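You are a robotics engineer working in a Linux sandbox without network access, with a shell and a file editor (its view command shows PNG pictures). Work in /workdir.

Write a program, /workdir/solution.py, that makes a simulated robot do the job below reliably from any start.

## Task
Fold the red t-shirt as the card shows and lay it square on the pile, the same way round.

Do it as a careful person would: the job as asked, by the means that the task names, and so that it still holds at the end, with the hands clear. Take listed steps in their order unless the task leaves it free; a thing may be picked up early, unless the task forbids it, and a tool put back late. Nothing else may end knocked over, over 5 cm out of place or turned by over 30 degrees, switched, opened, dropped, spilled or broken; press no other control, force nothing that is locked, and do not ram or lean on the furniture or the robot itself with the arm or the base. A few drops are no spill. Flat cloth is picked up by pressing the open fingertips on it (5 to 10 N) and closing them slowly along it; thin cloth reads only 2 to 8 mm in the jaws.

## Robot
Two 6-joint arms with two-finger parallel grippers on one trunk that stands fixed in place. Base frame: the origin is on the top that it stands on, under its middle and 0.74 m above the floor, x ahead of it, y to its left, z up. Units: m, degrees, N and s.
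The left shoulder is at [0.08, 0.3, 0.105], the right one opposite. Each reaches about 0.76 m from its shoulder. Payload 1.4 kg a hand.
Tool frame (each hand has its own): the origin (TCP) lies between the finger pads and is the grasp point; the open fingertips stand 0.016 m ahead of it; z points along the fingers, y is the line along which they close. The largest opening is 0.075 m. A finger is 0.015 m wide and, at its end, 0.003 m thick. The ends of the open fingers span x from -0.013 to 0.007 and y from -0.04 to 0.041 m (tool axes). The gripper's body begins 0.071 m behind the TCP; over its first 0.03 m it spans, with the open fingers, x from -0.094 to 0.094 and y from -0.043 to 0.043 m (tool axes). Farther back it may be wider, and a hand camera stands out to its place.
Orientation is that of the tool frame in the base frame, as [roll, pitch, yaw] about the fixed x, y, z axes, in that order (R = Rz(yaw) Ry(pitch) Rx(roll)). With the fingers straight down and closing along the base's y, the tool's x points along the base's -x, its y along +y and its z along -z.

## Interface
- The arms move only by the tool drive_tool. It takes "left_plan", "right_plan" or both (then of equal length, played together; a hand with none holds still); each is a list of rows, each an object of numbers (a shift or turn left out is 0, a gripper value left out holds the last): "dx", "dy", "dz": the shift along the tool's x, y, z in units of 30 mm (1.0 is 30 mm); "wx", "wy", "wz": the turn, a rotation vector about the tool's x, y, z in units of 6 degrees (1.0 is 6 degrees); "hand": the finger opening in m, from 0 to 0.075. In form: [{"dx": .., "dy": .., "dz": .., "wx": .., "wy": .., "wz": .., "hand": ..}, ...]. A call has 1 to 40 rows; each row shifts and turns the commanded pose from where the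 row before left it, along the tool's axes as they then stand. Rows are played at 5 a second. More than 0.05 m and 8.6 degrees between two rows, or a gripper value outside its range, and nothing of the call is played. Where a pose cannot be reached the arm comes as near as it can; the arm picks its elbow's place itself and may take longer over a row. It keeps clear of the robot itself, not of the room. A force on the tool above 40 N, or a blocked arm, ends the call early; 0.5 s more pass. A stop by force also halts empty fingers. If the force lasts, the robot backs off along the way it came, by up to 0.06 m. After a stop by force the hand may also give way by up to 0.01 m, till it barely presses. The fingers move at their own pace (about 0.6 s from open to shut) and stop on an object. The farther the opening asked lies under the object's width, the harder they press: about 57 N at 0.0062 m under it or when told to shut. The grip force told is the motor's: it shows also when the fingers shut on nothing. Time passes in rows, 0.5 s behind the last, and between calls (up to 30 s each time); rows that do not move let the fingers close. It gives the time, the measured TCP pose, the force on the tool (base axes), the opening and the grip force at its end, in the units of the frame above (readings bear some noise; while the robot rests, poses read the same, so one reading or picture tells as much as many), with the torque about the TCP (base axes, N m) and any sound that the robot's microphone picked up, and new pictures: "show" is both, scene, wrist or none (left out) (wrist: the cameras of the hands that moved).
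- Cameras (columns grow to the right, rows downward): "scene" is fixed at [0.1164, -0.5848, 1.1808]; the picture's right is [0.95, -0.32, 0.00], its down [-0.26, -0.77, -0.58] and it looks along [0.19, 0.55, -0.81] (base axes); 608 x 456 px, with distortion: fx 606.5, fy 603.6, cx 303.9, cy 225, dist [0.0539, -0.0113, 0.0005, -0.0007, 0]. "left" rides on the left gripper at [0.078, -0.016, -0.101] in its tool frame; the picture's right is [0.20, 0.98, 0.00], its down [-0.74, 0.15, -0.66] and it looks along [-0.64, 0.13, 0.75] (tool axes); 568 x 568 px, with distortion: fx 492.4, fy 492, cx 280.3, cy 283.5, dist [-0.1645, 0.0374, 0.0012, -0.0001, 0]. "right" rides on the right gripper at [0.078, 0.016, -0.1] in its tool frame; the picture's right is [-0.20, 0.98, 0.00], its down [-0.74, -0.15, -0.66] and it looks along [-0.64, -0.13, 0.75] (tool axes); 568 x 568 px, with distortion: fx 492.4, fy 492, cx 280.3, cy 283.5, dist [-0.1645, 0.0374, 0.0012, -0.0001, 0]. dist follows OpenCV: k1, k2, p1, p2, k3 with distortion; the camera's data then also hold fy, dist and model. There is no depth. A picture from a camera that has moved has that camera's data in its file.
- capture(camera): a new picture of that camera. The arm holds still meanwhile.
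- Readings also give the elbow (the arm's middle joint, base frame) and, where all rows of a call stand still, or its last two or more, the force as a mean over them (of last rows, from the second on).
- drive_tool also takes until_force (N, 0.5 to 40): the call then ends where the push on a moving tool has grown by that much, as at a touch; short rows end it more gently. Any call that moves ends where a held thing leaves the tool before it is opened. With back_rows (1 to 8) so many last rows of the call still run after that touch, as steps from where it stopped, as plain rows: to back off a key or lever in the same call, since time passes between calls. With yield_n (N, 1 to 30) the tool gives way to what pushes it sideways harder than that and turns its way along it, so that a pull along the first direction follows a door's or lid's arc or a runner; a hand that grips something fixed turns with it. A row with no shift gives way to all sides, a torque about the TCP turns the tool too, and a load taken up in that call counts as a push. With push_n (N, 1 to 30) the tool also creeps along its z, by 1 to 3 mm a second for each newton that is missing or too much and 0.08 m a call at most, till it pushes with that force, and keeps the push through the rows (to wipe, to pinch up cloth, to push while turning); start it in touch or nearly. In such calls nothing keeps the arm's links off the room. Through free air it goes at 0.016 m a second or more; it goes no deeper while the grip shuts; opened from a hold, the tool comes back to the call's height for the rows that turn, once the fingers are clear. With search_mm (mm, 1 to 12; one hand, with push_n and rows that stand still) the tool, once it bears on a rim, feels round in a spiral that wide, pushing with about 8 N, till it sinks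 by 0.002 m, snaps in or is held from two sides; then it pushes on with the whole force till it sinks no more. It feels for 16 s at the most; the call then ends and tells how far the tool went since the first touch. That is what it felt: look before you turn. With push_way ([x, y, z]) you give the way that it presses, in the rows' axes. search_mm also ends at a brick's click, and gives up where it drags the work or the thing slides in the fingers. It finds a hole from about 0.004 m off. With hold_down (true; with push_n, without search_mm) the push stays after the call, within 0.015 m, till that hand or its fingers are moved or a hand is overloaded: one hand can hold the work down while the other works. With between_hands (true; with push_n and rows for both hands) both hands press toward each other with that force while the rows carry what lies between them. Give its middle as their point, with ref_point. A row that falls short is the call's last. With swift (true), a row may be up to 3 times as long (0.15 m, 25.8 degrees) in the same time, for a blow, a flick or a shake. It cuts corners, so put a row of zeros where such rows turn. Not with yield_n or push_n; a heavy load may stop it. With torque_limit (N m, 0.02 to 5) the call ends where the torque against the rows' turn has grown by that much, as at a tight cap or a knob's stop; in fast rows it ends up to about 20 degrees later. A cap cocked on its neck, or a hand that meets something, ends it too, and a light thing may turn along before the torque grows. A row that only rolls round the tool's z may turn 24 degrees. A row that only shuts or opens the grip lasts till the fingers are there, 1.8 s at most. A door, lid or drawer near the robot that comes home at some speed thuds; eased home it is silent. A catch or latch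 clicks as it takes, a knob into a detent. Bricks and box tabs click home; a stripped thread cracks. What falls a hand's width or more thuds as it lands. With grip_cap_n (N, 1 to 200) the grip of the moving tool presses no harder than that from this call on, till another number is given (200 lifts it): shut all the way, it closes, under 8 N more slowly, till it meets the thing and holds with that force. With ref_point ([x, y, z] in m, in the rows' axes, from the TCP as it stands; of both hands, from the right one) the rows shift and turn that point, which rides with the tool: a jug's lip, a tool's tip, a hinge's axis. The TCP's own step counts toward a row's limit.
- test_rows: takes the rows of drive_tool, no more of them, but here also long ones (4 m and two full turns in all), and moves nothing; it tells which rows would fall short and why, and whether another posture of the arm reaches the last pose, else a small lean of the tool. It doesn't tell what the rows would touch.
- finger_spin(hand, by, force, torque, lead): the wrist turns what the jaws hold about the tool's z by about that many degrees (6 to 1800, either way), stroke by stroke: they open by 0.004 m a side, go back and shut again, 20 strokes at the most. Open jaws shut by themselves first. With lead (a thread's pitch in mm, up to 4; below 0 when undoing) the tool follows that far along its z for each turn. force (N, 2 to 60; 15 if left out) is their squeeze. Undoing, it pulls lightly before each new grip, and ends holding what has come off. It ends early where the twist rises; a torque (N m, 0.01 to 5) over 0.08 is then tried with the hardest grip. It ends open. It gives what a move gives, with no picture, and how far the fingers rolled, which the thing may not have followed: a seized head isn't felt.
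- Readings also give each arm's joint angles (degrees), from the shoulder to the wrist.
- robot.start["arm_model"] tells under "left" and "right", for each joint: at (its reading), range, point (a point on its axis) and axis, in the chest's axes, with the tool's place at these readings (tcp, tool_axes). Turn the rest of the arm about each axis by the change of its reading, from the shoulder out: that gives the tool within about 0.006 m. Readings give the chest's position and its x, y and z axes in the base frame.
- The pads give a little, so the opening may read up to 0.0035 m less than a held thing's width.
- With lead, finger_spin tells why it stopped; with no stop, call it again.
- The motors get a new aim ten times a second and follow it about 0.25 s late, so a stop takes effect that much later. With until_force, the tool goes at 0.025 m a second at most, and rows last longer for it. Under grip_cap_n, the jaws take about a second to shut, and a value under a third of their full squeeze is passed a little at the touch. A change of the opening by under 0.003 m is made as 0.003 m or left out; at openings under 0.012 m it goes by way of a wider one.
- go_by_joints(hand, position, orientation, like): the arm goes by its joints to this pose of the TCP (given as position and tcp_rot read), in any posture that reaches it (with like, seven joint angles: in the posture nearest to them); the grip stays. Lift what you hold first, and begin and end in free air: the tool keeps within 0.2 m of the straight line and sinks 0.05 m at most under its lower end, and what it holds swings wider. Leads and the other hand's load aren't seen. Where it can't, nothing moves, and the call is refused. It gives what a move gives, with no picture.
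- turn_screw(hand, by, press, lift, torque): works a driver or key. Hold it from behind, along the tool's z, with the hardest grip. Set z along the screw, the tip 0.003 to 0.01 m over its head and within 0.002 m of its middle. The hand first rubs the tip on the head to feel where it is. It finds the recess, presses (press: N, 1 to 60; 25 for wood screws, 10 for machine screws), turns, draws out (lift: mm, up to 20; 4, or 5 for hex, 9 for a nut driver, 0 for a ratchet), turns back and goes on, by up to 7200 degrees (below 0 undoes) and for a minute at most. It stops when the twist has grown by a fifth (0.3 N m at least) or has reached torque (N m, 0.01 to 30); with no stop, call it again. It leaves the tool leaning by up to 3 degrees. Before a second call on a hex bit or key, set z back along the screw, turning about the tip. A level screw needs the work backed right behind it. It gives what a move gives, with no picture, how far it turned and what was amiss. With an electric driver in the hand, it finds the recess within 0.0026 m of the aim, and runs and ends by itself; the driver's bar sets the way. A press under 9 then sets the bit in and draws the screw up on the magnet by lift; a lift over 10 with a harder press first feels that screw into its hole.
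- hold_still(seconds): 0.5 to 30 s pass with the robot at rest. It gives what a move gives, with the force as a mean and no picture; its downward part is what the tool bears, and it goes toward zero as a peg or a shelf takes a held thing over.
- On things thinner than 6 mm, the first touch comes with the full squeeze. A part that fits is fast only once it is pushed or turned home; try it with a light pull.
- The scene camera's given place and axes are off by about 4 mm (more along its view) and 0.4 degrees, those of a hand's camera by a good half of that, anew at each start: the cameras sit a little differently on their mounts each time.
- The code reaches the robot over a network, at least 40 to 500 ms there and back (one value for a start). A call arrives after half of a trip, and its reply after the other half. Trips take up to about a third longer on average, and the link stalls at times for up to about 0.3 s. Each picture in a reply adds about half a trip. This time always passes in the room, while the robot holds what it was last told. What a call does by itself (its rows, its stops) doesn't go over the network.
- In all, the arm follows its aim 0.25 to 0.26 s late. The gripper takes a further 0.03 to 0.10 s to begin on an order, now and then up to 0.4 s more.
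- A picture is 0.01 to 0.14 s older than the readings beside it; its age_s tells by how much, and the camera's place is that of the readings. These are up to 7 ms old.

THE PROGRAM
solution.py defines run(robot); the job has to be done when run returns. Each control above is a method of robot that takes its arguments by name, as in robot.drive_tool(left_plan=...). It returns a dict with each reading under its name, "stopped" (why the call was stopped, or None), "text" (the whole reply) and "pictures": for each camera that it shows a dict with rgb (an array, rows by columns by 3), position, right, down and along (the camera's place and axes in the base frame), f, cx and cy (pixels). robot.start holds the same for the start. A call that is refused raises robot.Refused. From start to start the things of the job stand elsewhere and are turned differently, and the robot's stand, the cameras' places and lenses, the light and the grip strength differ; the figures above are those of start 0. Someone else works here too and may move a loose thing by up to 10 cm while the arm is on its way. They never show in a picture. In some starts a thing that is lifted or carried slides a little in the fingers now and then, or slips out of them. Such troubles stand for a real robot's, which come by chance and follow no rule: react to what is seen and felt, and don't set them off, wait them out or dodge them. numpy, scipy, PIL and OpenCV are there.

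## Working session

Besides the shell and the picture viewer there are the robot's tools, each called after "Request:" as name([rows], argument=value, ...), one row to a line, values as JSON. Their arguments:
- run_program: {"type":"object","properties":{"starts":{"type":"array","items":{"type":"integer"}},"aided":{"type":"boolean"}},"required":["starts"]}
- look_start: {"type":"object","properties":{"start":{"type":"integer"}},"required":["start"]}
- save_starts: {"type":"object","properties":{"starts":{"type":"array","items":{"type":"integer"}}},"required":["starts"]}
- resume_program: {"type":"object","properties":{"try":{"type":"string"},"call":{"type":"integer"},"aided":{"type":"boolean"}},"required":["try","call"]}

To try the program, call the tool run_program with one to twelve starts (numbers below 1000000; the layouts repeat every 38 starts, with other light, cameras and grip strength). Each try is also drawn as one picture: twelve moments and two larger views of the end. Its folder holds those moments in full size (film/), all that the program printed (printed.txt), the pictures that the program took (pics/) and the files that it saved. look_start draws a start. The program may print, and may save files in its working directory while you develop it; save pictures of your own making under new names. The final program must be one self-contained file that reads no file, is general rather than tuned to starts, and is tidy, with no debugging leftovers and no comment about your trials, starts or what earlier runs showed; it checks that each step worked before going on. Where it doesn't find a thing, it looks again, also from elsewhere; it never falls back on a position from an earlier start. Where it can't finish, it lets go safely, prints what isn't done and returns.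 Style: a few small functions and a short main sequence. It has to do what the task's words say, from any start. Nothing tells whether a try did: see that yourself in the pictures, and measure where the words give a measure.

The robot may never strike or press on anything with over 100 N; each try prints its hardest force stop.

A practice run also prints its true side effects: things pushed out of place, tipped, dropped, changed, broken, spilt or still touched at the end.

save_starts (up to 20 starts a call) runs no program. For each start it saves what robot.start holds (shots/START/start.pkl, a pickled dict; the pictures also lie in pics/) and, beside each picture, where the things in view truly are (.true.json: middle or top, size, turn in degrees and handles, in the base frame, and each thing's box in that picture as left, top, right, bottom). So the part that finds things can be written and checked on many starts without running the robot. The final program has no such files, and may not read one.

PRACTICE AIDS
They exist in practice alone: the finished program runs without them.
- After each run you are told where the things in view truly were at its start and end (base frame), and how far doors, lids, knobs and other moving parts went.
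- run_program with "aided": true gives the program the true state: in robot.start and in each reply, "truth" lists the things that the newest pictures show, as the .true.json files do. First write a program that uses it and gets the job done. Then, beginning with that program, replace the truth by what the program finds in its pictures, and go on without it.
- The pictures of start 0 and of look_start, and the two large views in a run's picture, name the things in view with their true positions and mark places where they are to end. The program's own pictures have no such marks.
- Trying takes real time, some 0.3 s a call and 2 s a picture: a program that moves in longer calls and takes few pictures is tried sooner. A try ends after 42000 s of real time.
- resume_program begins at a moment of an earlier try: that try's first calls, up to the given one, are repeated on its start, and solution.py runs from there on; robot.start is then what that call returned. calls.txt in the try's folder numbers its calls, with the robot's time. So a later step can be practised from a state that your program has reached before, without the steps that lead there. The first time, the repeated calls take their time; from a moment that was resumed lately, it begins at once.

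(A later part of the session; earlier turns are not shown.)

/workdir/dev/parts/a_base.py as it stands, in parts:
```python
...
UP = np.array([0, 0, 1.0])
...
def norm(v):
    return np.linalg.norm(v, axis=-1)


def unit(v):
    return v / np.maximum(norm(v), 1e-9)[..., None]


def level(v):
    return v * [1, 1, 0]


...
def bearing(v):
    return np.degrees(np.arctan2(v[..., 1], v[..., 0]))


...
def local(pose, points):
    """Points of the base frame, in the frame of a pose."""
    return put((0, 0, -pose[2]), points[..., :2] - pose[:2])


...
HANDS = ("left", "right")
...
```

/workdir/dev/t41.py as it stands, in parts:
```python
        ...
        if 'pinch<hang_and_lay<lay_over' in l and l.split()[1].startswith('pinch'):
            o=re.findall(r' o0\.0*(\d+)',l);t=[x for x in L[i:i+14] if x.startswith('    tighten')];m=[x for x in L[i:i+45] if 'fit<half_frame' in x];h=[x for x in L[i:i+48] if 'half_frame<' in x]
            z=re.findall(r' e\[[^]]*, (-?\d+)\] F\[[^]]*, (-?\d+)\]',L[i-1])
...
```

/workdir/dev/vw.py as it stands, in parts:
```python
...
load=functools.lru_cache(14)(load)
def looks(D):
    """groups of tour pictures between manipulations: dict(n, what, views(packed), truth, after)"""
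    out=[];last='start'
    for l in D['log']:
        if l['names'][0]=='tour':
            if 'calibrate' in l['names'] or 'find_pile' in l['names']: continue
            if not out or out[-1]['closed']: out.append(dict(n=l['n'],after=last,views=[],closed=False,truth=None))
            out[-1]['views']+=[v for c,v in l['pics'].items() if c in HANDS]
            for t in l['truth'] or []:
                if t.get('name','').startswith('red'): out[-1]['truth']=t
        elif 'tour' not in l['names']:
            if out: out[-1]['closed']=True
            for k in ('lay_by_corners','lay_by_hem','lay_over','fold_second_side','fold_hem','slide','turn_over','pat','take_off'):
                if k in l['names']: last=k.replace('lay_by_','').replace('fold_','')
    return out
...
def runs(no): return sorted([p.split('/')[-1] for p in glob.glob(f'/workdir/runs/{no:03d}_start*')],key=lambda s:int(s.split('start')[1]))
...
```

Request:
run_program(starts=[266,267,268,269,270,271,272,273,274,275,276,277], aided=true)

```text
start 266: the program ran to its end; ended at 738 s after 345 calls; force stops 0; side effects: none; picture: runs/047_start266/film.png
truly, at the start (base frame, m): red t-shirt middle [0.271, 0.147, 0.028], its own corners (two of the hem, then the upper outer ends) [[0.318, 0.102, 0.002], [0.333, 0.192, 0.002], [0.318, 0.231, 0.001], [0.272, 0.053, 0.001]], the middle of its top edge [0.191, 0.211, 0.002], 20% lying open; folded blue t-shirt middle [0.485, 0.324, 0.031], turned 52.0 degrees; folded yellow t-shirt middle [0.477, 0.335, 0.01], turned 49.0 degrees; folding card middle [0.271, 0.591, 0.133], turned 34.0 degrees
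truly, at the end (base frame, m): red t-shirt middle [0.427, 0.205, 0.055], its own corners (two of the hem, then the upper outer ends) [[0.351, 0.17, 0.047], [0.415, 0.318, 0.016], [0.352, 0.211, 0.054], [0.417, 0.234, 0.052]], the middle of its top edge [0.317, 0.269, 0.043], 30% lying open; folded blue t-shirt middle [0.412, 0.205, 0.031], turned 65.0 degrees; folded yellow t-shirt middle [0.404, 0.216, 0.01], turned 62.0 degrees; folding card middle [0.271, 0.591, 0.133], turned 34.0 degrees
Letting go: the shirt does not lie square on the pile
late

start 267: the program ran to its end; ended at 969 s after 431 calls; force stops 0; side effects: none; picture: runs/047_start267/film.png
truly, at the start (base frame, m): red t-shirt middle [0.234, 0.1, 0.028], its own corners (two of the hem, then the upper outer ends) [[0.249, 0.036, 0.002], [0.312, 0.102, 0.002], [0.321, 0.142, 0.001], [0.183, 0.022, 0.001]], the middle of its top edge [0.205, 0.197, 0.002], 20% lying open; folded blue t-shirt middle [0.556, 0.303, 0.031], turned 26.0 degrees; folded yellow t-shirt middle [0.557, 0.314, 0.01], turned 23.0 degrees; folding card middle [0.32, 0.577, 0.133], turned 63.0 degrees
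truly, at the end (base frame, m): red t-shirt middle [0.199, 0.115, 0.014], its own corners (two of the hem, then the upper outer ends) [[0.295, 0.034, 0.009], [0.086, -0.13, 0.012], [0.32, 0.027, 0.007], [0.28, 0.274, 0.018]], the middle of its top edge [0.195, 0.246, 0.003], 34% lying open; folding card middle [0.32, 0.577, 0.133], turned 63.0 degrees; folded blue t-shirt middle [0.535, 0.39, 0.031], turned 24.0 degrees; folded yellow t-shirt middle [0.537, 0.398, 0.01], turned 21.0 degrees
Letting go: the first side is not folded in straight
#280 ['carry', 'hang_and_lay'] right hand out of reach, approached as far as the arm can: row 22 (row 22: the arm would meet the robot's body; short by 0.008 m and 6.0 degrees)
#281 ['carry', 'hang_and_lay'] right hand out of reach, approached as far as the arm can: row 1 (row 1: the arm would meet the robot's body; short by 0.022 m and 16.0 degrees)
Letting go: row 1 steps farther than a row can; nothing moved
#421 ['carry', 'hang_and_lay'] right hand out of reach, approached as far as the arm can: row 23 (row 23: the arm would meet the robot's body; short by 0.006 m and 5.0 degrees)
#422 ['carry', 'hang_and_lay'] right hand out of reach, approached as far as the arm can: row 1 (row 1: the arm would meet the robot's body; short by 0.018 m and 14.0 degrees)
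#423 ['carry', 'hang_and_lay'] right hand out of reach, approached as far as the arm can: row 1 (row 1: the arm would meet the robot's body; short by 0.029 m and 24.0 degrees)
#424 ['let_go', 'hang_and_lay'] right hand out of reach, approached as far as the arm can: row 1 (row 1: the arm would meet the robot's body; short by 0.029 m and 24.0 degrees)
#425 ['let_go', 'hang_and_lay'] right hand out of reach, approached as far as the arm can: row 1 (row 1: the arm would meet the robot's body; short by 0.033 m and 25.0 degrees)
Letting go: row 1 steps farther than a row can; nothing moved
late

start 268: the program ran to its end; ended at 779 s after 351 calls; force stops 0; side effects: none; picture: runs/047_start268/film.png
truly, at the start (base frame, m): red t-shirt middle [0.321, 0.199, 0.028], its own corners (two of the hem, then the upper outer ends) [[0.36, 0.146, 0.002], [0.39, 0.233, 0.002], [0.382, 0.273, 0.001], [0.306, 0.106, 0.001]], the middle of its top edge [0.254, 0.276, 0.002], 20% lying open; folded blue t-shirt middle [0.6, 0.401, 0.031], turned 15.0 degrees; folded yellow t-shirt middle [0.603, 0.409, 0.01], turned 13.0 degrees; folding card middle [0.292, 0.614, 0.133], turned 45.0 degrees
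truly, at the end (base frame, m): red t-shirt middle [0.614, 0.371, 0.054], its own corners (two of the hem, then the upper outer ends) [[0.546, 0.414, 0.045], [0.633, 0.47, 0.043], [0.555, 0.396, 0.062], [0.631, 0.409, 0.046]], the middle of its top edge [0.555, 0.481, 0.043], 28% lying open; folding card middle [0.292, 0.614, 0.133], turned 45.0 degrees; folded blue t-shirt middle [0.603, 0.384, 0.031], turned 30.0 degrees; folded yellow t-shirt middle [0.595, 0.394, 0.01], turned 29.0 degrees
The shirt is folded and lies on the pile.

start 269: the program ran to its end; ended at 769 s after 338 calls; force stops 0; side effects: none; picture: runs/047_start269/film.png
truly, at the start (base frame, m): red t-shirt middle [0.344, 0.15, 0.028], its own corners (two of the hem, then the upper outer ends) [[0.389, 0.102, 0.002], [0.409, 0.192, 0.002], [0.397, 0.231, 0.001], [0.34, 0.057, 0.001]], the middle of its top edge [0.269, 0.219, 0.002], 21% lying open; folded blue t-shirt middle [0.57, 0.436, 0.031], turned 29.0 degrees; folded yellow t-shirt middle [0.573, 0.448, 0.01], turned 26.0 degrees; folding card middle [0.28, 0.578, 0.133], turned 37.0 degrees
truly, at the end (base frame, m): red t-shirt middle [0.579, 0.411, 0.055], its own corners (two of the hem, then the upper outer ends) [[0.487, 0.436, 0.045], [0.57, 0.498, 0.043], [0.516, 0.421, 0.064], [0.597, 0.453, 0.051]], the middle of its top edge [0.516, 0.517, 0.043], 28% lying open; folding card middle [0.28, 0.578, 0.133], turned 37.0 degrees; folded blue t-shirt middle [0.567, 0.421, 0.031], turned 38.0 degrees; folded yellow t-shirt middle [0.558, 0.432, 0.01], turned 38.0 degrees
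The shirt is folded and lies on the pile.

start 270: the program ran to its end; ended at 722 s after 337 calls; force stops 0; side effects: none; picture: runs/047_start270/film.png
truly, at the start (base frame, m): red t-shirt middle [0.333, 0.266, 0.028], its own corners (two of the hem, then the upper outer ends) [[0.343, 0.202, 0.002], [0.41, 0.264, 0.002], [0.422, 0.304, 0.001], [0.277, 0.192, 0.001]], the middle of its top edge [0.309, 0.366, 0.002], 20% lying open; folded blue t-shirt middle [0.547, 0.376, 0.031], turned 79.0 degrees; folded yellow t-shirt middle [0.542, 0.387, 0.01], turned 76.0 degrees; folding card middle [0.296, 0.616, 0.133], turned 51.0 degrees
truly, at the end (base frame, m): red t-shirt middle [0.562, 0.365, 0.056], its own corners (two of the hem, then the upper outer ends) [[0.47, 0.327, 0.045], [0.507, 0.438, 0.046], [0.486, 0.33, 0.065], [0.551, 0.411, 0.05]], the middle of its top edge [0.438, 0.399, 0.043], 27% lying open; folding card middle [0.296, 0.616, 0.133], turned 51.0 degrees; folded blue t-shirt middle [0.549, 0.371, 0.031], turned 70.0 degrees; folded yellow t-shirt middle [0.538, 0.376, 0.01], turned 68.0 degrees
#175 ['press_on', 'pinch'] left hand out of reach, approached as far as the arm can: row 4 (row 4: the arm would meet the robot's body; short by 0.004 m and 0.0 degrees)
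#176 ['press_on', 'pinch'] left hand out of reach, approached as far as the arm can: row 3 (row 3: the arm would meet the robot's body; short by 0.006 m and 1.0 degrees)
#177 ['press_on', 'pinch'] left hand out of reach, approached as far as the arm can: row 1 (row 1: the arm would meet the robot's body; short by 0.01 m and 1.0 degrees)
#178 ['pinch', 'fold_over'] left hand out of reach, approached as far as the arm can: row 1 (row 1: the arm would meet the robot's body; short by 0.01 m and 1.0 degrees)
Looking again: the shirt seems to have been moved
The shirt is folded and lies on the pile.

start 271: the program ran to its end; ended at 1332 s after 577 calls; force stops 0; side effects: none; picture: runs/047_start271/film.png
truly, at the start (base frame, m): red t-shirt middle [0.248, 0.111, 0.028], its own corners (two of the hem, then the upper outer ends) [[0.281, 0.054, 0.002], [0.321, 0.137, 0.002], [0.318, 0.177, 0.001], [0.222, 0.021, 0.001]], the middle of its top edge [0.191, 0.196, 0.002], 20% lying open; folded blue t-shirt middle [0.465, 0.383, 0.031], turned 36.0 degrees; folded yellow t-shirt middle [0.469, 0.4, 0.01], turned 33.0 degrees; folding card middle [0.281, 0.651, 0.133], turned 37.0 degrees
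truly, at the end (base frame, m): red t-shirt middle [0.404, 0.276, 0.053], its own corners (two of the hem, then the upper outer ends) [[0.32, 0.3, 0.044], [0.421, 0.409, 0.026], [0.322, 0.328, 0.043], [0.416, 0.307, 0.047]], the middle of its top edge [0.287, 0.321, 0.044], 30% lying open; folded blue t-shirt middle [0.391, 0.28, 0.031], turned 53.0 degrees; folded yellow t-shirt middle [0.383, 0.291, 0.01], turned 50.0 degrees; folding card middle [0.281, 0.651, 0.133], turned 37.0 degrees
#117 ['carry', 'hang_and_lay'] left hand out of reach, approached as far as the arm can: row 20 (row 20: the arm would meet the robot's body; short by 0.007 m and 1.0 degrees)
#118 ['carry', 'hang_and_lay'] left hand out of reach, approached as far as the arm can: row 1 (row 1: the arm would meet the robot's body; short by 0.029 m and 7.0 degrees)
#119 ['carry', 'hang_and_lay'] left hand out of reach, approached as far as the arm can: row 1 (row 1: the arm would meet the robot's body; short by 0.051 m and 10.0 degrees)
#120 ['carry', 'hang_and_lay'] left hand out of reach, approached as far as the arm can: row 1 (row 1: the arm would meet the robot's body; short by 0.074 m and 13.0 degrees)
#121 ['carry', 'hang_and_lay'] left hand out of reach, approached as far as the arm can: row 1 (row 1: the arm would meet the robot's body; short by 0.098 m and 16.0 degrees)
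#122 ['carry', 'hang_and_lay'] left hand out of reach, approached as far as the arm can: row 1 (row 1: the arm would meet the robot's body; short by 0.121 m and 19.0 degrees)
#123 ['carry', 'hang_and_lay'] left hand out of reach, approached as far as the arm can: row 1 (row 1: the arm would meet the robot's body; short by 0.145 m and 23.0 degrees)
Letting go: row 1 steps farther than a row can; nothing moved
Looking again: the fingers shut on no cloth
Letting go: the shirt on the pile is not neat
late

start 272: the program ran to its end; ended at 744 s after 341 calls; force stops 0; side effects: none; picture: runs/047_start272/film.png
truly, at the start (base frame, m): red t-shirt middle [0.206, 0.139, 0.028], its own corners (two of the hem, then the upper outer ends) [[0.246, 0.087, 0.002], [0.274, 0.175, 0.002], [0.265, 0.215, 0.001], [0.193, 0.046, 0.001]], the middle of its top edge [0.137, 0.214, 0.002], 21% lying open; folded blue t-shirt middle [0.472, 0.217, 0.031], turned 26.0 degrees; folded yellow t-shirt middle [0.474, 0.228, 0.01], turned 23.0 degrees; folding card middle [0.322, 0.592, 0.133], turned 30.0 degrees
truly, at the end (base frame, m): red t-shirt middle [0.443, 0.139, 0.056], its own corners (two of the hem, then the upper outer ends) [[0.374, 0.192, 0.045], [0.492, 0.249, 0.023], [0.387, 0.175, 0.056], [0.458, 0.179, 0.048]], the middle of its top edge [0.381, 0.251, 0.043], 28% lying open; folded blue t-shirt middle [0.421, 0.158, 0.031], turned 36.0 degrees; folded yellow t-shirt middle [0.425, 0.175, 0.01], turned 33.0 degrees; folding card middle [0.322, 0.592, 0.133], turned 30.0 degrees
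#180 ['let_go', 'hang_and_lay'] left hand out of reach, approached as far as the arm can: row 1 (row 1: the arm can't take that pose from this posture; short by 0.0 m and 3.0 degrees
Letting go: the shirt does not lie square on the pile
late

start 273: the program ran to its end; ended at 776 s after 314 calls; force stops 0; side effects: none; picture: runs/047_start273/film.png
truly, at the start (base frame, m): red t-shirt middle [0.363, 0.13, 0.028], its own corners (two of the hem, then the upper outer ends) [[0.384, 0.068, 0.002], [0.44, 0.14, 0.002], [0.446, 0.181, 0.001], [0.319, 0.048, 0.001]], the middle of its top edge [0.325, 0.225, 0.002], 21% lying open; folded blue t-shirt middle [0.622, 0.33, 0.031], turned 41.0 degrees; folded yellow t-shirt middle [0.624, 0.346, 0.01], turned 39.0 degrees; folding card middle [0.316, 0.602, 0.133], turned 64.0 degrees
truly, at the end (base frame, m): red t-shirt middle [0.653, 0.308, 0.054], its own corners (two of the hem, then the upper outer ends) [[0.575, 0.327, 0.045], [0.666, 0.43, 0.019], [0.589, 0.309, 0.059], [0.654, 0.358, 0.055]], the middle of its top edge [0.573, 0.405, 0.043], 28% lying open; folding card middle [0.316, 0.602, 0.133], turned 64.0 degrees; folded yellow t-shirt middle [0.607, 0.321, 0.01], turned 51.0 degrees; folded blue t-shirt middle [0.627, 0.318, 0.031], turned 52.0 degrees
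The shirt is folded and lies on the pile.

start 274: the program ran to its end; ended at 770 s after 333 calls; force stops 0; side effects: none; picture: runs/047_start274/film.png
truly, at the start (base frame, m): red t-shirt middle [0.317, 0.092, 0.028], its own corners (two of the hem, then the upper outer ends) [[0.343, 0.032, 0.002], [0.392, 0.109, 0.002], [0.394, 0.15, 0.001], [0.281, 0.005, 0.001]], the middle of its top edge [0.27, 0.182, 0.002], 20% lying open; folded blue t-shirt middle [0.561, 0.281, 0.031], turned 43.0 degrees; folded yellow t-shirt middle [0.561, 0.295, 0.01], turned 41.0 degrees; folding card middle [0.338, 0.591, 0.133], turned 46.0 degrees
truly, at the end (base frame, m): red t-shirt middle [0.567, 0.251, 0.056], its own corners (two of the hem, then the upper outer ends) [[0.466, 0.254, 0.047], [0.543, 0.353, 0.043], [0.521, 0.234, 0.063], [0.564, 0.258, 0.051]], the middle of its top edge [0.505, 0.368, 0.043], 26% lying open; folding card middle [0.338, 0.591, 0.133], turned 46.0 degrees; folded blue t-shirt middle [0.552, 0.268, 0.031], turned 47.0 degrees; folded yellow t-shirt middle [0.536, 0.271, 0.01], turned 47.0 degrees
The shirt is folded and lies on the pile.

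start 275: the program ran to its end; ended at 768 s after 365 calls; force stops 0; side effects: none; picture: runs/047_start275/film.png
truly, at the start (base frame, m): red t-shirt middle [0.313, 0.262, 0.028], its own corners (two of the hem, then the upper outer ends) [[0.347, 0.206, 0.002], [0.385, 0.289, 0.002], [0.381, 0.33, 0.001], [0.29, 0.171, 0.001]], the middle of its top edge [0.253, 0.345, 0.002], 20% lying open; folded blue t-shirt middle [0.63, 0.43, 0.031], turned 38.0 degrees; folded yellow t-shirt middle [0.634, 0.447, 0.01], turned 36.0 degrees; folding card middle [0.322, 0.608, 0.133], turned 40.0 degrees
truly, at the end (base frame, m): red t-shirt middle [0.649, 0.407, 0.055], its own corners (two of the hem, then the upper outer ends) [[0.537, 0.428, 0.048], [0.604, 0.502, 0.045], [0.573, 0.409, 0.062], [0.654, 0.425, 0.046]], the middle of its top edge [0.57, 0.488, 0.043], 25% lying open; folding card middle [0.322, 0.608, 0.133], turned 40.0 degrees
The shirt is folded and lies on the pile.

start 276: the program ran to its end; ended at 1649 s after 706 calls; force stops 0; side effects: none; picture: runs/047_start276/film.png
truly, at the start (base frame, m): red t-shirt middle [0.264, 0.09, 0.028], its own corners (two of the hem, then the upper outer ends) [[0.312, 0.046, 0.002], [0.325, 0.137, 0.002], [0.31, 0.175, 0.001], [0.267, -0.003, 0.001]], the middle of its top edge [0.183, 0.153, 0.002], 20% lying open; folded blue t-shirt middle [0.469, 0.252, 0.031], turned 51.0 degrees; folded yellow t-shirt middle [0.462, 0.265, 0.01], turned 48.0 degrees; folding card middle [0.348, 0.63, 0.133], turned 39.0 degrees
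truly, at the end (base frame, m): red t-shirt middle [0.424, 0.155, 0.057], its own corners (two of the hem, then the upper outer ends) [[0.339, 0.134, 0.045], [0.413, 0.251, 0.056], [0.353, 0.16, 0.057], [0.422, 0.186, 0.057]], the middle of its top edge [0.321, 0.231, 0.037], 28% lying open; folded blue t-shirt middle [0.416, 0.158, 0.031], turned 54.0 degrees; folded yellow t-shirt middle [0.407, 0.168, 0.01], turned 52.0 degrees; folding card middle [0.348, 0.63, 0.133], turned 39.0 degrees
Letting go: the shirt does not lie square on the pile
Looking again: the hands cannot make the next move
Looking again: the hands cannot make the next move
Letting go: the shirt does not lie square on the pile
late

start 277: the program ran to its end; ended at 1016 s after 433 calls; force stops 0; side effects: none; picture: runs/047_start277/film.png
truly, at the start (base frame, m): red t-shirt middle [0.224, -0.164, 0.028], its own corners (two of the hem, then the upper outer ends) [[0.159, -0.154, 0.002], [0.198, -0.237, 0.002], [0.232, -0.26, 0.001], [0.17, -0.088, 0.001]], the middle of its top edge [0.325, -0.172, 0.002], 20% lying open; wash basket middle [0.545, 0.37, 0.043], turned -88.0 degrees; folding card middle [0.471, -0.475, 0.133], turned -93.0 degrees; folded blue t-shirt middle [0.189, -0.544, 0.031], turned -115.0 degrees; folded yellow t-shirt middle [0.193, -0.55, 0.01], turned -118.0 degrees
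truly, at the end (base frame, m): red t-shirt middle [0.278, -0.127, 0.057], its own corners (two of the hem, then the upper outer ends) [[0.288, -0.049, 0.043], [0.33, -0.176, 0.043], [0.334, -0.098, 0.05], [0.288, -0.106, 0.048]], the middle of its top edge [0.391, -0.105, 0.02], 27% lying open; folded blue t-shirt middle [0.27, -0.125, 0.031], turned -84.0 degrees; folded yellow t-shirt middle [0.283, -0.128, 0.01], turned -87.0 degrees; folding card middle [0.471, -0.475, 0.133], turned -93.0 degrees; wash basket middle [0.564, 0.39, 0.043], turned -87.0 degrees
#264 ['let_go', 'hang_and_lay'] left hand out of reach, approached as far as the arm can: row 1 (row 1: the arm can't take that pose from this posture; short by 0.0 m and 3.0 degrees
Letting go: the shirt does not lie square on the pile
late
```

```bash
cd /workdir/dev; python3 t70.py 47 2>&1 | cut -c1-200; cat t64.py | cut -c1-250
```

```text
047_start266 edges +x+y-x-y [7, -4, -1, 22] tips [17, -1, 5, 29] both [0, 2, 0, 0] neck [113, -18] top [38]
047_start268 edges +x+y-x-y [-3, -9, 7, 12] tips [4, -7, 10, 19] both [0, 1, 0, 0] neck [108, -6] top [35]
047_start269 edges +x+y-x-y [3, -10, 3, 13] tips [14, -7, 6, 20] both [0, 3, 0, 0] neck [107, -21] top [34]
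047_start270 edges +x+y-x-y [6, -1, 0, -5] tips [14, 3, 4, 2] both [0, 1, 0, -3] neck [113, 15] top [40]
047_start271 edges +x+y-x-y [11, 9, -8, 17] tips [24, 13, -4, 29] both [0, 0, 0, 0] neck [108, 30] top [33]
047_start272 edges +x+y-x-y [-6, -20, 10, 35] tips [4, -15, 17, 43] both [3, 7, 0, 0] neck [99, -22] top [39]
047_start273 edges +x+y-x-y [-9, -4, 10, 20] tips [1, 3, 13, 28] both [3, 3, 0, 0] neck [96, -36] top [38]
047_start274 edges +x+y-x-y [1, -3, -3, -2] tips [9, 6, 2, 7] both [3, 3, 0, 0] neck [101, -44] top [42]
047_start275 edges +x+y-x-y [-10, 1, -1, 2] tips [0, 3, 1, 9] both [5, 1, -1, 0] neck [97, -16] top [39]
047_start276 edges +x+y-x-y [4, 22, -2, -4] tips [13, 28, 8, 4] both [-1, -1, -3, 0] neck [110, 18] top [38]
047_start276 edges +x+y-x-y [12, 1, -2, 0] tips [18, 5, 3, 6] both [0, 0, -2, 0] neck [120, -3] top [39]
047_start277 edges +x+y-x-y [21, -7, -19, 8] tips [24, -1, -13, 15] both [0, 3, -11, 0] neck [122, 7] top [42]
# packet before the flip, first and last look at the stack (frame of the true blue), scene zoom
from vw import *
no=int(sys.argv[1]);ims=[];lab=[]
def blue_at(D,n,c='blue'):
    return next((np.r_[t['centre'][:2],t['yaw']+90] for l in sorted(D['log'],key=lambda l:abs(l['n']-n-2)) if l['pics'] for t in l['truth'] or [] if c in t['name']),None)
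for s in map(int,sys.argv[2:]):
    D=load(f'{no:03d}_start{s}');Ls=looks(D);on=[i for i,L in enumerate(Ls) if L['truth'] and L['truth']['centre'][2]>.04]
    ims.append(near(D,Ls[on[0]-1],.16,res=.001));lab.append('%d/%d'%(s,on[0]-1));o=[]
    for i in (on[0],on[-1]):
        L=Ls[i];g=blue_at(D,L['n']);V=[unpack(D,v) for v in L['views']];t=L['truth'];K=np.array(t['own_corners']+[t['neck']]);half=.16
        im=crop(photo(V,.052),g,(half,-half),(half*.88,-half*.88),.001);m=lambda P,c,**k:mark(im,g,P,c,half,half*.88,.001,**k)
        m(K[:2],(0,255,0));m(K[2:4],(0,0,255));m(K[4],(255,0,255));m(put(g,box(.22,.18)),(0,255,255),line=True);m(put(blue_at(D,L['n'],'yellow'),box(.22,.18)),(255,255,0),line=True)
        p=local(g,Shape(V,is_red,.052,.1).rim)*1e3;o+=['| +x %d -x %d +y %d -y %d top %d'%(p[:,0].max()-110,-p[:,0].min()-110,p[:,1].max()-90,-p[:,1].min()-90,t['top_z']*1e3-42)]
        ims.append(im);lab.append(str(i))
    C=np.array(t['corners']);print(s,*o,'size',np.sort([norm(C[1]-C[0]),norm(C[2]-C[1])]).round(3),'neck',(local(g,K[4])[:2]*1e3).round())
    l=[l for l in D['log'] if 'scene' in l['pics']][-1];ims.append(scene(D,l,ims[-1].shape[0],np.array(Ls[-1]['truth']['centre']),.17));lab.append('')
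show(ims,4,lab)
```

View /workdir/tmp/t.png

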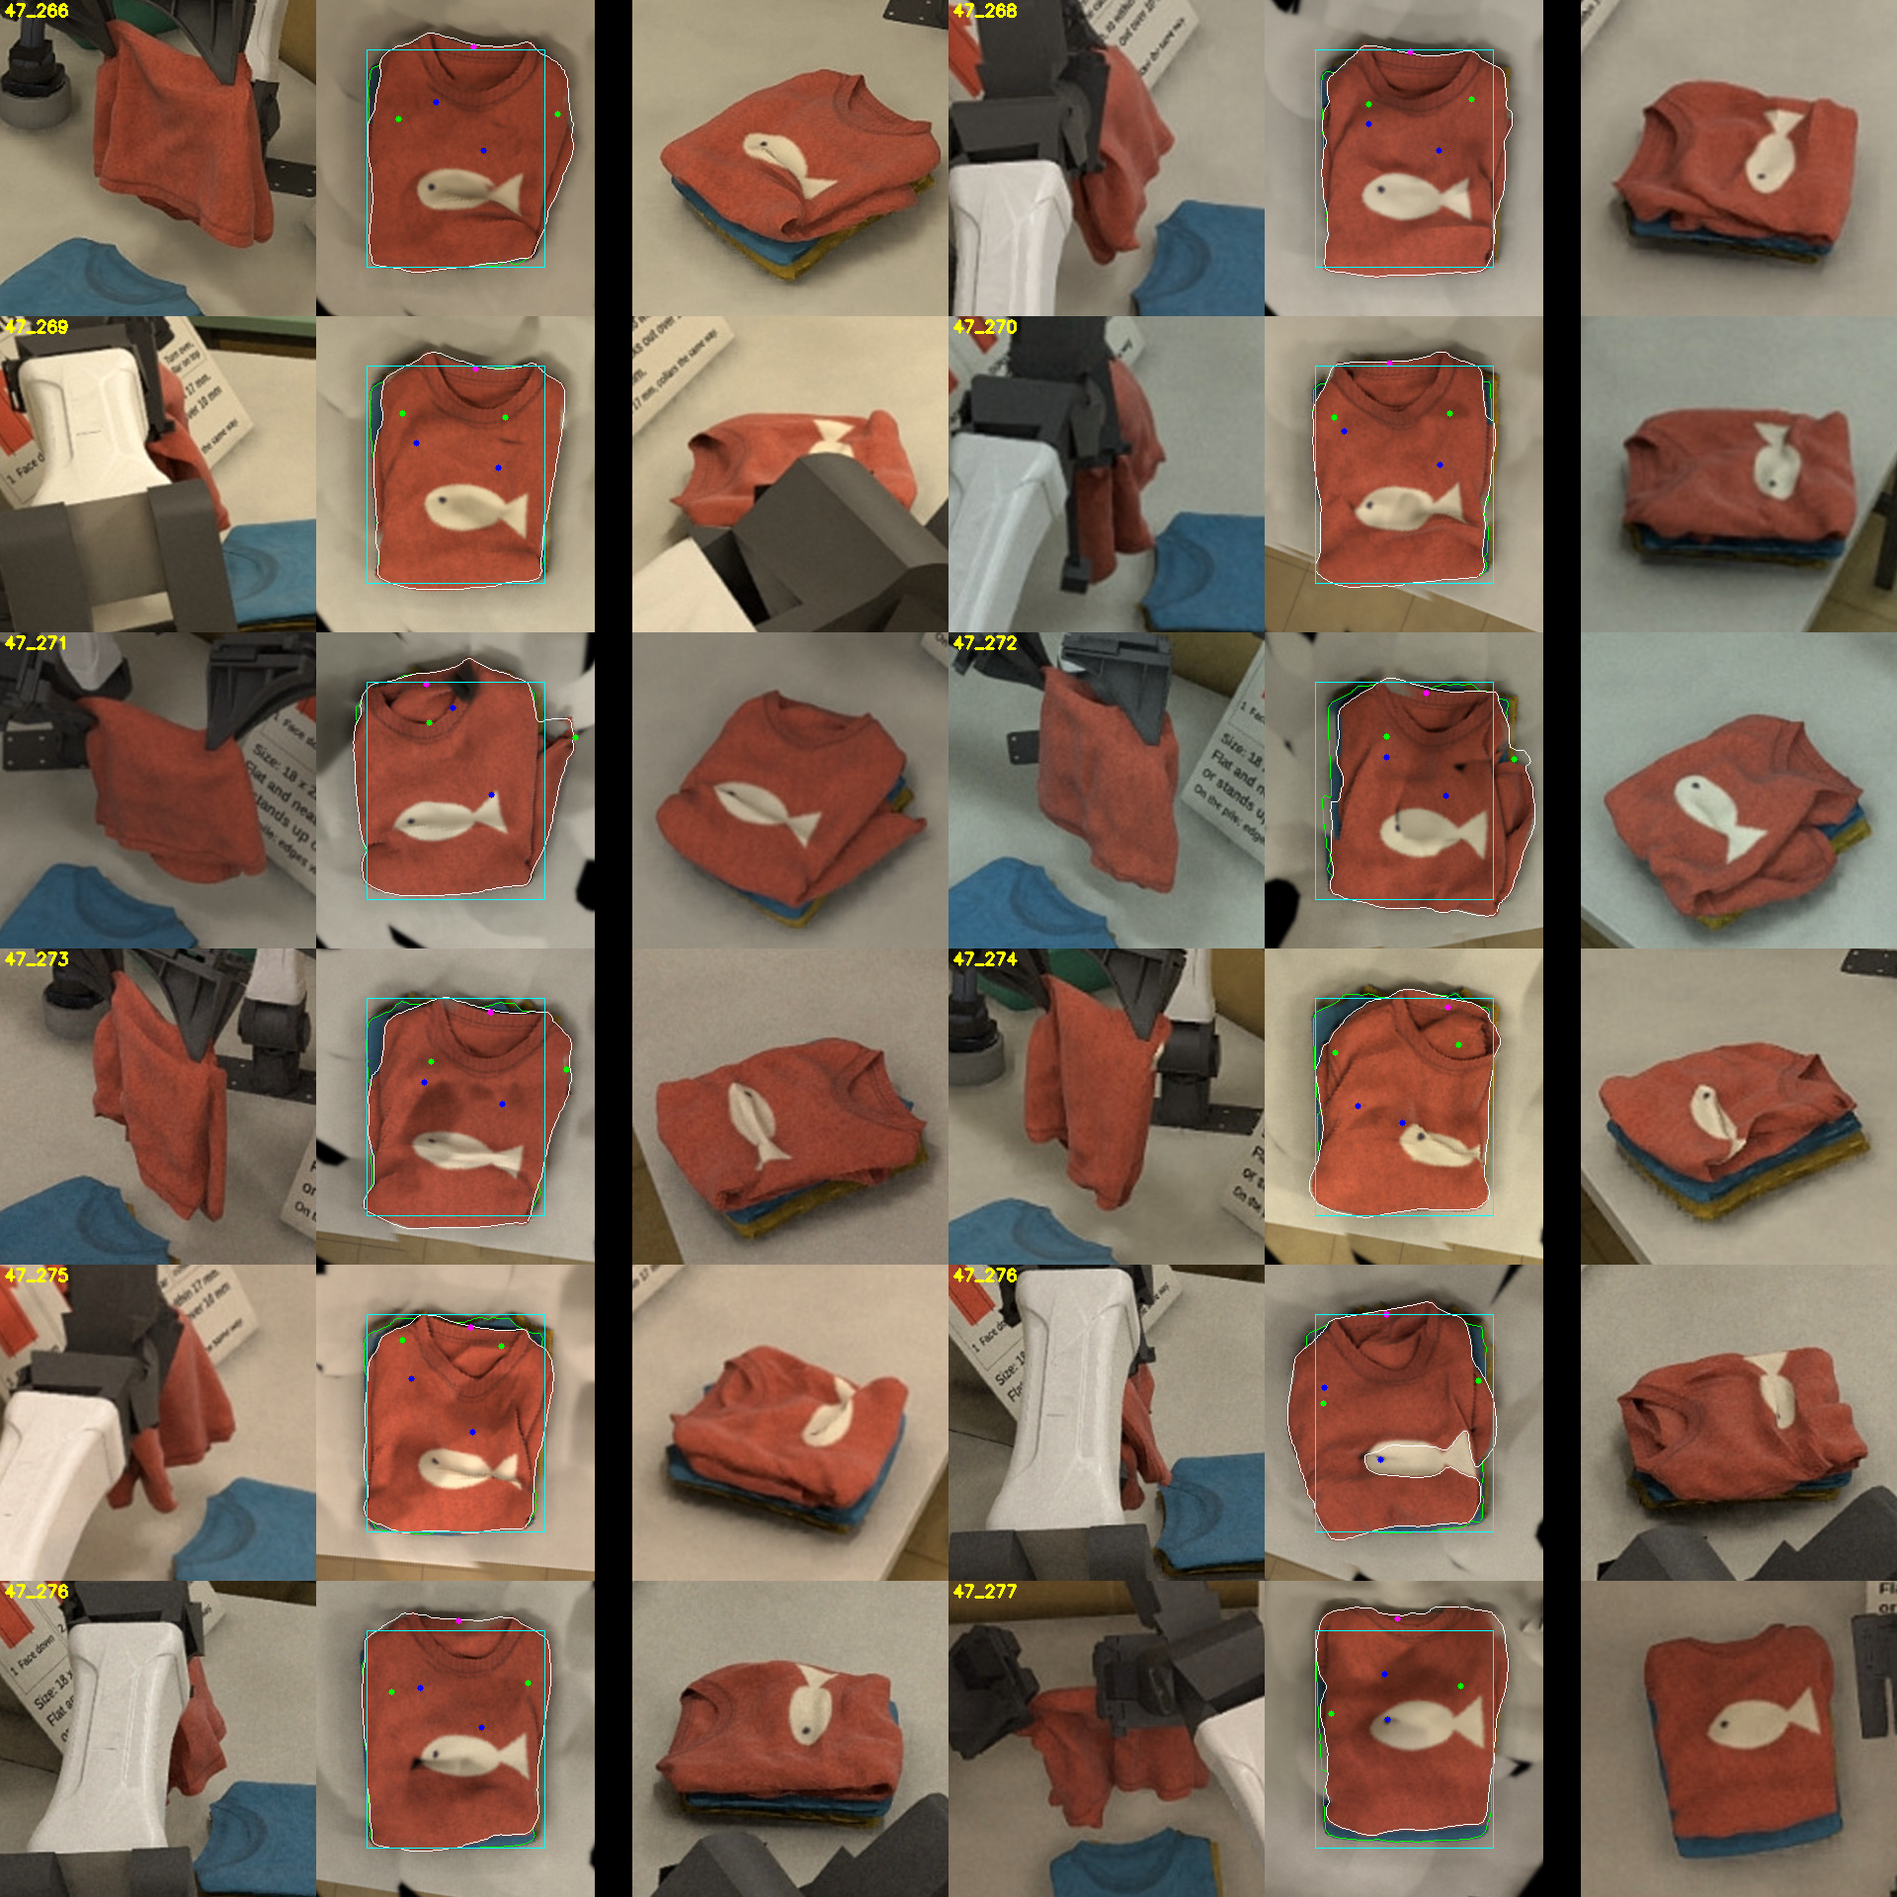

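```bash
cd /workdir/dev; cat vw.py | cut -c1-220; cat > t75.py <<'E'
# neck / hem / centre in the hands' frame during the flip
from vw import *
I=lambda v:np.round(np.ravel(v)*1e3).astype(int).tolist()
for r in [r for a in sys.argv[1:] for r in runs(int(a))]:
    D=load(r);L=[l for l in D['log'] if 'turn_over' in l['names'] and l['names'][0] in('pinch','carry') and l['pics'] and l['truth']]
    for l in L:
        t=next((t for t in l['truth'] if 'red' in t['name']),None)
        if t is None: continue
        a,b=l['tips']['left'][0],l['tips']['right'][0];g=np.r_[((a+b)/2)[:2],bearing(a-b)-90];K=local(g,np.array(t['own_corners'][:2]+[t['neck'],t['centre']]))
        if l['names'][0]=='pinch': print('\n'+r[1:].replace('start',''),end=' ')
        print('|',*I(K[:,1]),end=' ')
        if l['names'][0]=='carry' and 0.2<a[2]: print('(nx%d z%d dz%d)'%(K[2,0]*1e3,t['neck'][2]*1e3,(a[2]-b[2])*1e3),end='')
E
python3 t75.py 47
```

```text
from ld import *
from util import project
from t7 import crop,mark
import functools
load=functools.lru_cache(14)(load)
def looks(D):
    """groups of tour pictures between manipulations: dict(n, what, views(packed), truth, after)"""
    out=[];last='start'
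    for l in D['log']:
        if l['names'][0]=='tour':
            if 'calibrate' in l['names'] or 'find_pile' in l['names']: continue
            if not out or out[-1]['closed']: out.append(dict(n=l['n'],after=last,views=[],closed=False,truth=None))
            out[-1]['views']+=[v for c,v in l['pics'].items() if c in HANDS]
            for t in l['truth'] or []:
                if t.get('name','').startswith('red'): out[-1]['truth']=t
        elif 'tour' not in l['names']:
            if out: out[-1]['closed']=True
            for k in ('lay_by_corners','lay_by_hem','lay_over','fold_second_side','fold_hem','slide','turn_over','pat','take_off'):
                if k in l['names']: last=k.replace('lay_by_','').replace('fold_','')
    return out
def top(D,L,z=.004,box_=(.62,.0,.48,-.3),scale=.8,paths=True):
    V=[unpack(D,v) for v in L['views']];P=[p for p in D.get('paths',[]) if p['n']>=L['n']][:1]
    return paint(photo(V,z),[P[0]['tips'][1:-2,i] for i in range(len(P[0]['hands']))] if P and paths else [],P[0]['tips'][1] if P and paths else [],crop=box_,scale=scale)
def scene(D,l,size=300,centre=None,half=.36):
    v=unpack(D,l['pics']['scene']);c=vec(.33,.08,.12) if centre is None else centre
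    u=project(v,c);r=v['f']*half/((c-v['position'])@v['along'])
    M=np.array([[2*r/size,0,u[0]-r],[0,2*r/size,u[1]-r]]);return cv2.warpAffine(v['rgb'],M,(size,size),flags=cv2.INTER_CUBIC|cv2.WARP_INVERSE_MAP)
def runs(no): return sorted([p.split('/')[-1] for p in glob.glob(f'/workdir/runs/{no:03d}_start*')],key=lambda s:int(s.split('start')[1]))
def show(ims,n,lab=None,name='t'): mont(ims,n,f'/workdir/tmp/{name}.png',lab)
def sheet(D,L,box_=(.55,.0,.42,-.28),scale=.85,z=.004,truth=True):
    V=[unpack(D,v) for v in L['views']];t=L['truth'];K=np.array(t['own_corners']+[t['neck']]) if t and truth else [];P=[p for p in D.get('paths',[]) if p['n']>=L['n']][:1]
    return paint(photo(V,z),[put(np.r_[g[:2],0],box(.012,.012)) for g in (P[0]['tips'][1] if P else [])],dots=K,crop=box_,scale=scale)
def table(no,rows,n=4,**k):
    ims=[];lab=[]
    for s,ks in rows:
        D=load(f'{no:03d}_start{s}');L=looks(D)
        for i in ks: ims.append(sheet(D,L[i],**k));lab.append('%d %d %s'%(s,i,L[i]['after']))
    show(ims,n,lab)
def near(D,L,half=.17,z=.012,ang=None,res=.001):
    V=[unpack(D,v) for v in L['views']];t=L['truth'];K=np.array(t['own_corners']+[t['neck']]);c=np.array(t['centre']);g=np.r_[c[:2],bearing(K[4]-c) if ang is None else ang]
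    z=z+(.042 if c[2]>.04 else 0);im=crop(photo(V,z),g,(half,-half),(half*.88,-half*.88),res);m=lambda P,c,**k:mark(im,g,P,c,half,half*.88,res,**k)
    m(K[:2],(0,255,0));m(K[2:4],(0,0,255));m(K[4],(255,0,255));C=np.array(t['corners']);m(np.r_[C,C[:1]],(255,255,255),line=True)
    for p in [p for p in D.get('paths',[]) if p['n']>=L['n']][:1]: m(p['tips'][1],(255,255,0))
    s=sorted([norm(C[1]-C[0]),norm(C[2]-C[1])]);cv2.putText(im,'%dx%d h%d'%(s[1]*1e3,s[0]*1e3,t['top_z']*1e3),(4,im.shape[0]-6),0,.55,(0,0,0),2);return im
def room_of(D,n):
    r=Room.__new__(Room);r.__dict__.update(D['room']);b=troom.LY[n%38]['folded blue t-shirt'];r.pile=np.r_[b["centre"][:2],wrap(b["yaw"]+90)];r.free=depth_in(depth_in(r.free|(np.abs(local(r.pile,CELLS)[...,:2])<(.135,.11

47_266 | -52 50 3 -4 | -41 107 32 8 (nx-29 z65 dz3)| -52 107 28 8 | -51 110 28 9 
47_268 | -29 39 -4 1 | -30 65 -4 -3 (nx-12 z73 dz5)| -38 51 -12 -6 | -41 61 0 -4 
47_269 | -46 29 -1 -4 | -39 48 15 -1 (nx-23 z73 dz11)| -52 44 2 -4 | -54 49 19 -1 
47_270 | -48 18 -17 -7 | -49 42 -11 -1 (nx-28 z65 dz3)| -55 38 -12 -4 | -66 49 -11 -1 
47_271 | -36 23 -19 -3 | 3 108 2 17 (nx-21 z66 dz16)| -15 104 -12 13 | -18 130 -21 13 
47_272 | -30 62 8 -1 | -23 92 4 -6 (nx-25 z74 dz4)| -32 84 2 -9 | -27 101 12 -4 
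47_273 | 6 62 26 6 | -4 98 44 12 (nx2 z77 dz6)| -16 101 36 9 | -24 113 33 6 
47_274 | -70 49 17 -11 | -46 54 33 -4 (nx-5 z65 dz3)| -49 31 37 -5 | -67 48 45 -2 
47_275 | -57 31 0 -5 | -31 60 15 5 (nx-25 z82 dz2)| -49 58 10 2 | -43 55 24 4 
47_276 | -73 51 -2 -9 | -51 80 14 0 (nx4 z59 dz3)| -67 74 2 -5 | -79 76 -17 -7 
47_276 | -58 60 10 1 | -45 67 11 5 (nx-9 z61 dz1)| -60 67 14 2 | -57 81 13 7 
47_277 | 53 -71 -3 -4 | 57 -59 -3 -2 (nx26 z57 dz-1)| 58 -55 -12 -4 | 73 -58 7 -2 
```

```bash
cd /workdir/dev; cat > t76.py <<'E'
# hands at the flip pinch in the packet's frame, tool lean; hang skew
from vw import *
import re
I=lambda v:np.round(np.ravel(v)*1e3).astype(int).tolist()
for r in [r for a in sys.argv[1:] for r in runs(int(a))]:
    D=load(r);N={int(l.split()[0][1:]):l for l in open(f'/workdir/runs/{r}/notes.txt') if l[0]=='#'};G=D['log']
    for i,l in enumerate(G):
        if l['names'][:2]!=['pinch','turn_over']: continue
        T=[p for p in D['paths'] if p['n']<l['n']][-1]['tips'];inw=unit(level(T[2]-T[1]).mean(0));lf=unit(T[1,0]-T[1,1]);M=np.array([inw,lf,UP])
        def red(l): return next(t for t in l['truth'] if 'red' in t['name'])
        def fr(l): a,b=l['tips']['left'][0],l['tips']['right'][0];return a,b,unit(level(a-b))
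        o=[]
        for k in (i-1,i): o+=[[I(M[:2]@(G[k]['tips'][h][0]-T[1,j])) for j,h in enumerate(HANDS)]]
        lean=[[int(np.degrees(np.arcsin(G[k]['tips'][h][1][:,2]@fr(G[k])[2]))) for h in HANDS] for k in (i-1,i+1,i+2,i+3)]
        tw=[[int(np.degrees(np.arcsin(G[k]['tips'][h][1][:,1]@fr(G[k])[2]))) for h in HANDS] for k in (i-1,i+1)]
        a,b,u=fr(G[i+1]);nk=np.array(red(G[i+1])['neck']);n0=np.array(red(G[i-2])['neck'])
        print(r[1:].replace('start',''),*o,re.findall(r' o0\.0*(\d+)',N[l['n']]),'lean',*lean,'tw',*tw,'short',I([norm(n0-T[1,0])-norm(nk-a),norm(n0-T[1,1])-norm(nk-b)]),'span',I(norm(a-b)),'skew',I((nk-(a+b)/2)@u-(n0-T[1].mean(0))@lf))
E
python3 t76.py 47 | tr -d ",'"; grep -A14 "path pinch" ../runs/047_start266/notes.txt | grep "turn_over" | cut -c1-200
```

```text
47_266 [[6 -6] [8 3]] [[7 -5] [7 4]] [77 78] lean [-29 22] [12 54] [5 40] [0 42] tw [0 1] [10 -5] short [14 -2] span [128] skew [30]
47_268 [[1 -2] [3 -1]] [[6 -4] [5 1]] [73 77] lean [-26 17] [11 53] [-1 44] [-12 34] tw [0 0] [26 -4] short [4 9] span [124] skew [0]
47_269 [[2 -2] [0 0]] [[6 -5] [4 1]] [78 78] lean [-27 16] [17 63] [6 48] [-1 45] tw [0 0] [22 2] short [11 7] span [121] skew [24]
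47_270 [[1 -1] [3 -3]] [[5 -4] [3 0]] [80 72] lean [-27 17] [2 55] [-6 49] [1 50] tw [-1 -14] [13 -11] short [8 5] span [123] skew [10]
47_271 [[7 -7] [7 2]] [[5 -7] [9 2]] [82 82] lean [-26 21] [13 56] [8 48] [-1 36] tw [15 0] [22 -14] short [24 32] span [121] skew [12]
47_272 [[0 -2] [3 -2]] [[5 -5] [6 1]] [67 77] lean [-26 18] [16 51] [2 37] [-14 16] tw [14 1] [35 -10] short [-16 -2] span [123] skew [-13]
47_273 [[5 -3] [1 -1]] [[8 -3] [2 2]] [69 69] lean [-26 17] [7 53] [-3 45] [-9 36] tw [2 -1] [22 -5] short [23 8] span [125] skew [32]
47_274 [[0 -4] [1 0]] [[6 -7] [6 1]] [69 79] lean [-28 16] [7 51] [-2 46] [2 38] tw [14 0] [21 -8] short [8 -6] span [126] skew [29]
47_275 [[0 -3] [3 1]] [[1 -3] [5 3]] [75 83] lean [-27 18] [10 55] [-1 44] [-8 33] tw [13 1] [27 -11] short [9 6] span [123] skew [10]
47_276 [[4 -6] [5 2]] [[6 -2] [6 5]] [62 81] lean [-33 18] [11 46] [-6 40] [-12 34] tw [0 -13] [6 -14] short [5 -1] span [129] skew [16]
47_276 [[9 -9] [10 3]] [[6 -2] [11 7]] [67 76] lean [-35 19] [7 47] [-3 37] [-10 30] tw [0 -14] [20 -19] short [12 16] span [126] skew [-4]
47_277 [[2 2] [-6 4]] [[5 -1] [-3 5]] [77 50] lean [-24 21] [-44 17] [-40 17] [-55 -1] tw [12 3] [16 6] short [-6 -6] span [133] skew [-1]
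#310 press_on<pinch<turn_over t=662 real=2 rows=8S l[154, 80, 91] e[2, 1, -5] F[0, 1, 2] o0.0621 r[182, -110, 87] e[3, -1, -9] F[0, -1, 0] o0.0621
#311 press_on<pinch<turn_over t=665 real=21 rows=8 l[162, 46, 7] e[7, -6, 1] F[-3, 2, 13] o0.0619 r[182, -78, 8] e[7, 4, 2] F[-3, -5, 18] o0.0618
#312 pinch<turn_over<stack t=667 real=39 rows=3 l[163, 48, 27] e[8, -4, 1] F[2, -1, -2] o0.0077 r[181, -78, 23] e[6, 5, -3] F[0, 0, -2] o0.0078
#313 carry<turn_over<stack t=672 real=82 rows=23 l[305, 322, 256] e[0, -4, -6] F[-2, -3, 1] o0.0074 r[256, 204, 253] e[7, 0, -9] F[-2, -3, -5] o0.0077
#314 carry<turn_over<stack t=674 real=32 rows=6 l[362, 298, 183] e[1, -3, -4] F[-3, -1, -3] o0.0074 r[310, 178, 181] e[4, 1, -6] F[-3, -4, -4] o0.0077
#315 carry<turn_over<stack t=677 real=78 rows=11 l[494, 236, 59] e[-6, -2, 0] F[-5, 0, 0] o0.0074 r[449, 119, 64] e[5, 5, 5] F[-1, 0, 1] o0.0077
#316 let_go<turn_over<stack t=684 real=111 rows=6 l[525, 227, 147] e[0, 1, -3] F[0, 0, -1] o0.0323 r[475, 100, 147] e[6, -3, -3] F[-7, -4, -4] o0.0317
#317 park<let_go<turn_over t=687 real=2 rows=12S l[239, 300, 200] e[-1, 1, 1] F[0, -1, 2] o0.0749 r[236, -299, 195] e[-2, 1, -2] F[1, -1, 2] o0.0746
```

```bash
cd /workdir/dev; python3 t76.py 40 2>&1 | tr -d ",'" | sed 's/\[\[.*\]\] \[\[.*\]\] //' | cut -c1-150; python3 t75.py 40 | cut -c1-120; ls ../runs | sed 's/_.*//' | uniq -c | tr -s ' \n' ' '
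```

```text
40_231 [48 48] lean [-22 23] [16 57] [10 49] [-10 31] tw [15 0] [34 -9] short [0 -1] span [130] skew [1]
40_232 [67 64] lean [-23 22] [8 53] [-2 46] [-9 38] tw [0 -14] [20 -11] short [-3 -1] span [130] skew [-2]
40_233 [50 54] lean [-19 28] [18 56] [7 49] [-10 31] tw [1 -13] [8 -21] short [13 11] span [128] skew [20]
40_235 [79 82] lean [-27 17] [6 52] [-3 47] [2 39] tw [0 0] [18 -8] short [8 4] span [130] skew [9]
40_239 [53 62] lean [-30 12] [-37 20] [-36 20] [-34 5] tw [0 -14] [8 -7] short [-3 3] span [137] skew [-9]
40_240 [60 77] lean [-28 20] [2 53] [-5 40] [-10 42] tw [0 0] [14 -5] short [5 -4] span [126] skew [13]
40_244 [58 46] lean [-19 26] [13 61] [4 53] [0 45] tw [0 0] [5 -4] short [10 -11] span [131] skew [40]
40_248 [55 77] lean [-17 25] [10 60] [-2 46] [-8 36] tw [14 -14] [25 -12] short [2 -3] span [131] skew [10]
40_250 [56 59] lean [-26 18] [2 55] [-5 49] [1 51] tw [0 0] [12 -3] short [-7 -3] span [131] skew [-11]
40_254 [65 65] lean [-30 12] [-37 20] [-33 19] [-44 1] tw [1 -15] [13 -9] short [-20 -18] span [136] skew [-5]
40_259 [59 67] lean [-19 21] [3 46] [-15 31] [-22 23] tw [0 0] [3 -1] short [-3 -5] span [128] skew [11]
40_262 [78 75] lean [1 30] [-40 -8] [-38 -6] [-39 -9] tw [26 -1] [5 19] short [-11 18] span [128] skew [-38]

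40_231 | -53 44 -7 -10 | -60 84 -6 -3 (nx-34 z55 dz0)| -61 94 4 0 | -73 108 -1 -4 
40_232 | -31 56 -3 -5 | -51 104 0 0 (nx-28 z62 dz1)| -60 110 -4 -1 | -69 121 -17 -4 
40_233 | -44 31 -6 2 | -30 100 20 18 (nx-20 z58 dz9)| -36 100 14 15 | -52 96 7 12 
40_235 | -38 27 -5 -2 | -42 64 3 3 (nx-34 z68 dz1)| -58 51 -3 0 | -61 67 3 0 
40_239 | 77 -33 5 6 | 62 -38 -4 4 (nx23 z54 dz0)| 54 -41 -14 1 | 66 -47 -4 2 
40_240 | -52 18 -17 -8 | -41 64 -5 3 (nx-28 z53 dz-1)| -42 68 -2 3 | -62 68 -13 1 
40_244 | -37 45 20 7 | -36 98 46 17 (nx-18 z52 dz1)| -52 104 45 16 | -53 114 38 13 
40_248 | -46 25 -13 -8 | -46 56 -5 -3 (nx-27 z49 dz1)| -58 53 -8 -6 | -62 63 -9 -7 
40_250 | -52 13 -2 -7 | -38 57 -13 0 (nx-22 z46 dz-2)| -39 58 -7 1 | -39 68 -10 2 
40_254 | 28 -43 -14 -1 | 46 -56 -24 -4 (nx34 z73 dz0)| 49 -60 -26 -4 | 62 -61 -12 1 
40_259 | -36 49 10 2 | -31 57 22 6 (nx-17 z78 dz4)| -37 54 12 1 | -34 67 12 5 
40_262 | 59 -14 23 14 | 73 -87 -17 -14 (nx1 z71 dz5)| 76 -87 -18 -15 | 84 -93 -13 -14 
 1 004 4 005 2 006 1 007 8 008 6 009 1 010 1 011 6 012 12 013 12 014 1 015 1 016 1 017 1 018 1 019 1 020 1 021 12 022 12 023 4 024 1 025 1 026 4 027 1 028 1 029 1 030 1 031 1 032 1 033 1 034 12 035 12 036 9 037 9 038 5 039 12 040 1 041 1 042 1 043 1 044 1 045 1 046 12 047 1 928 
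```

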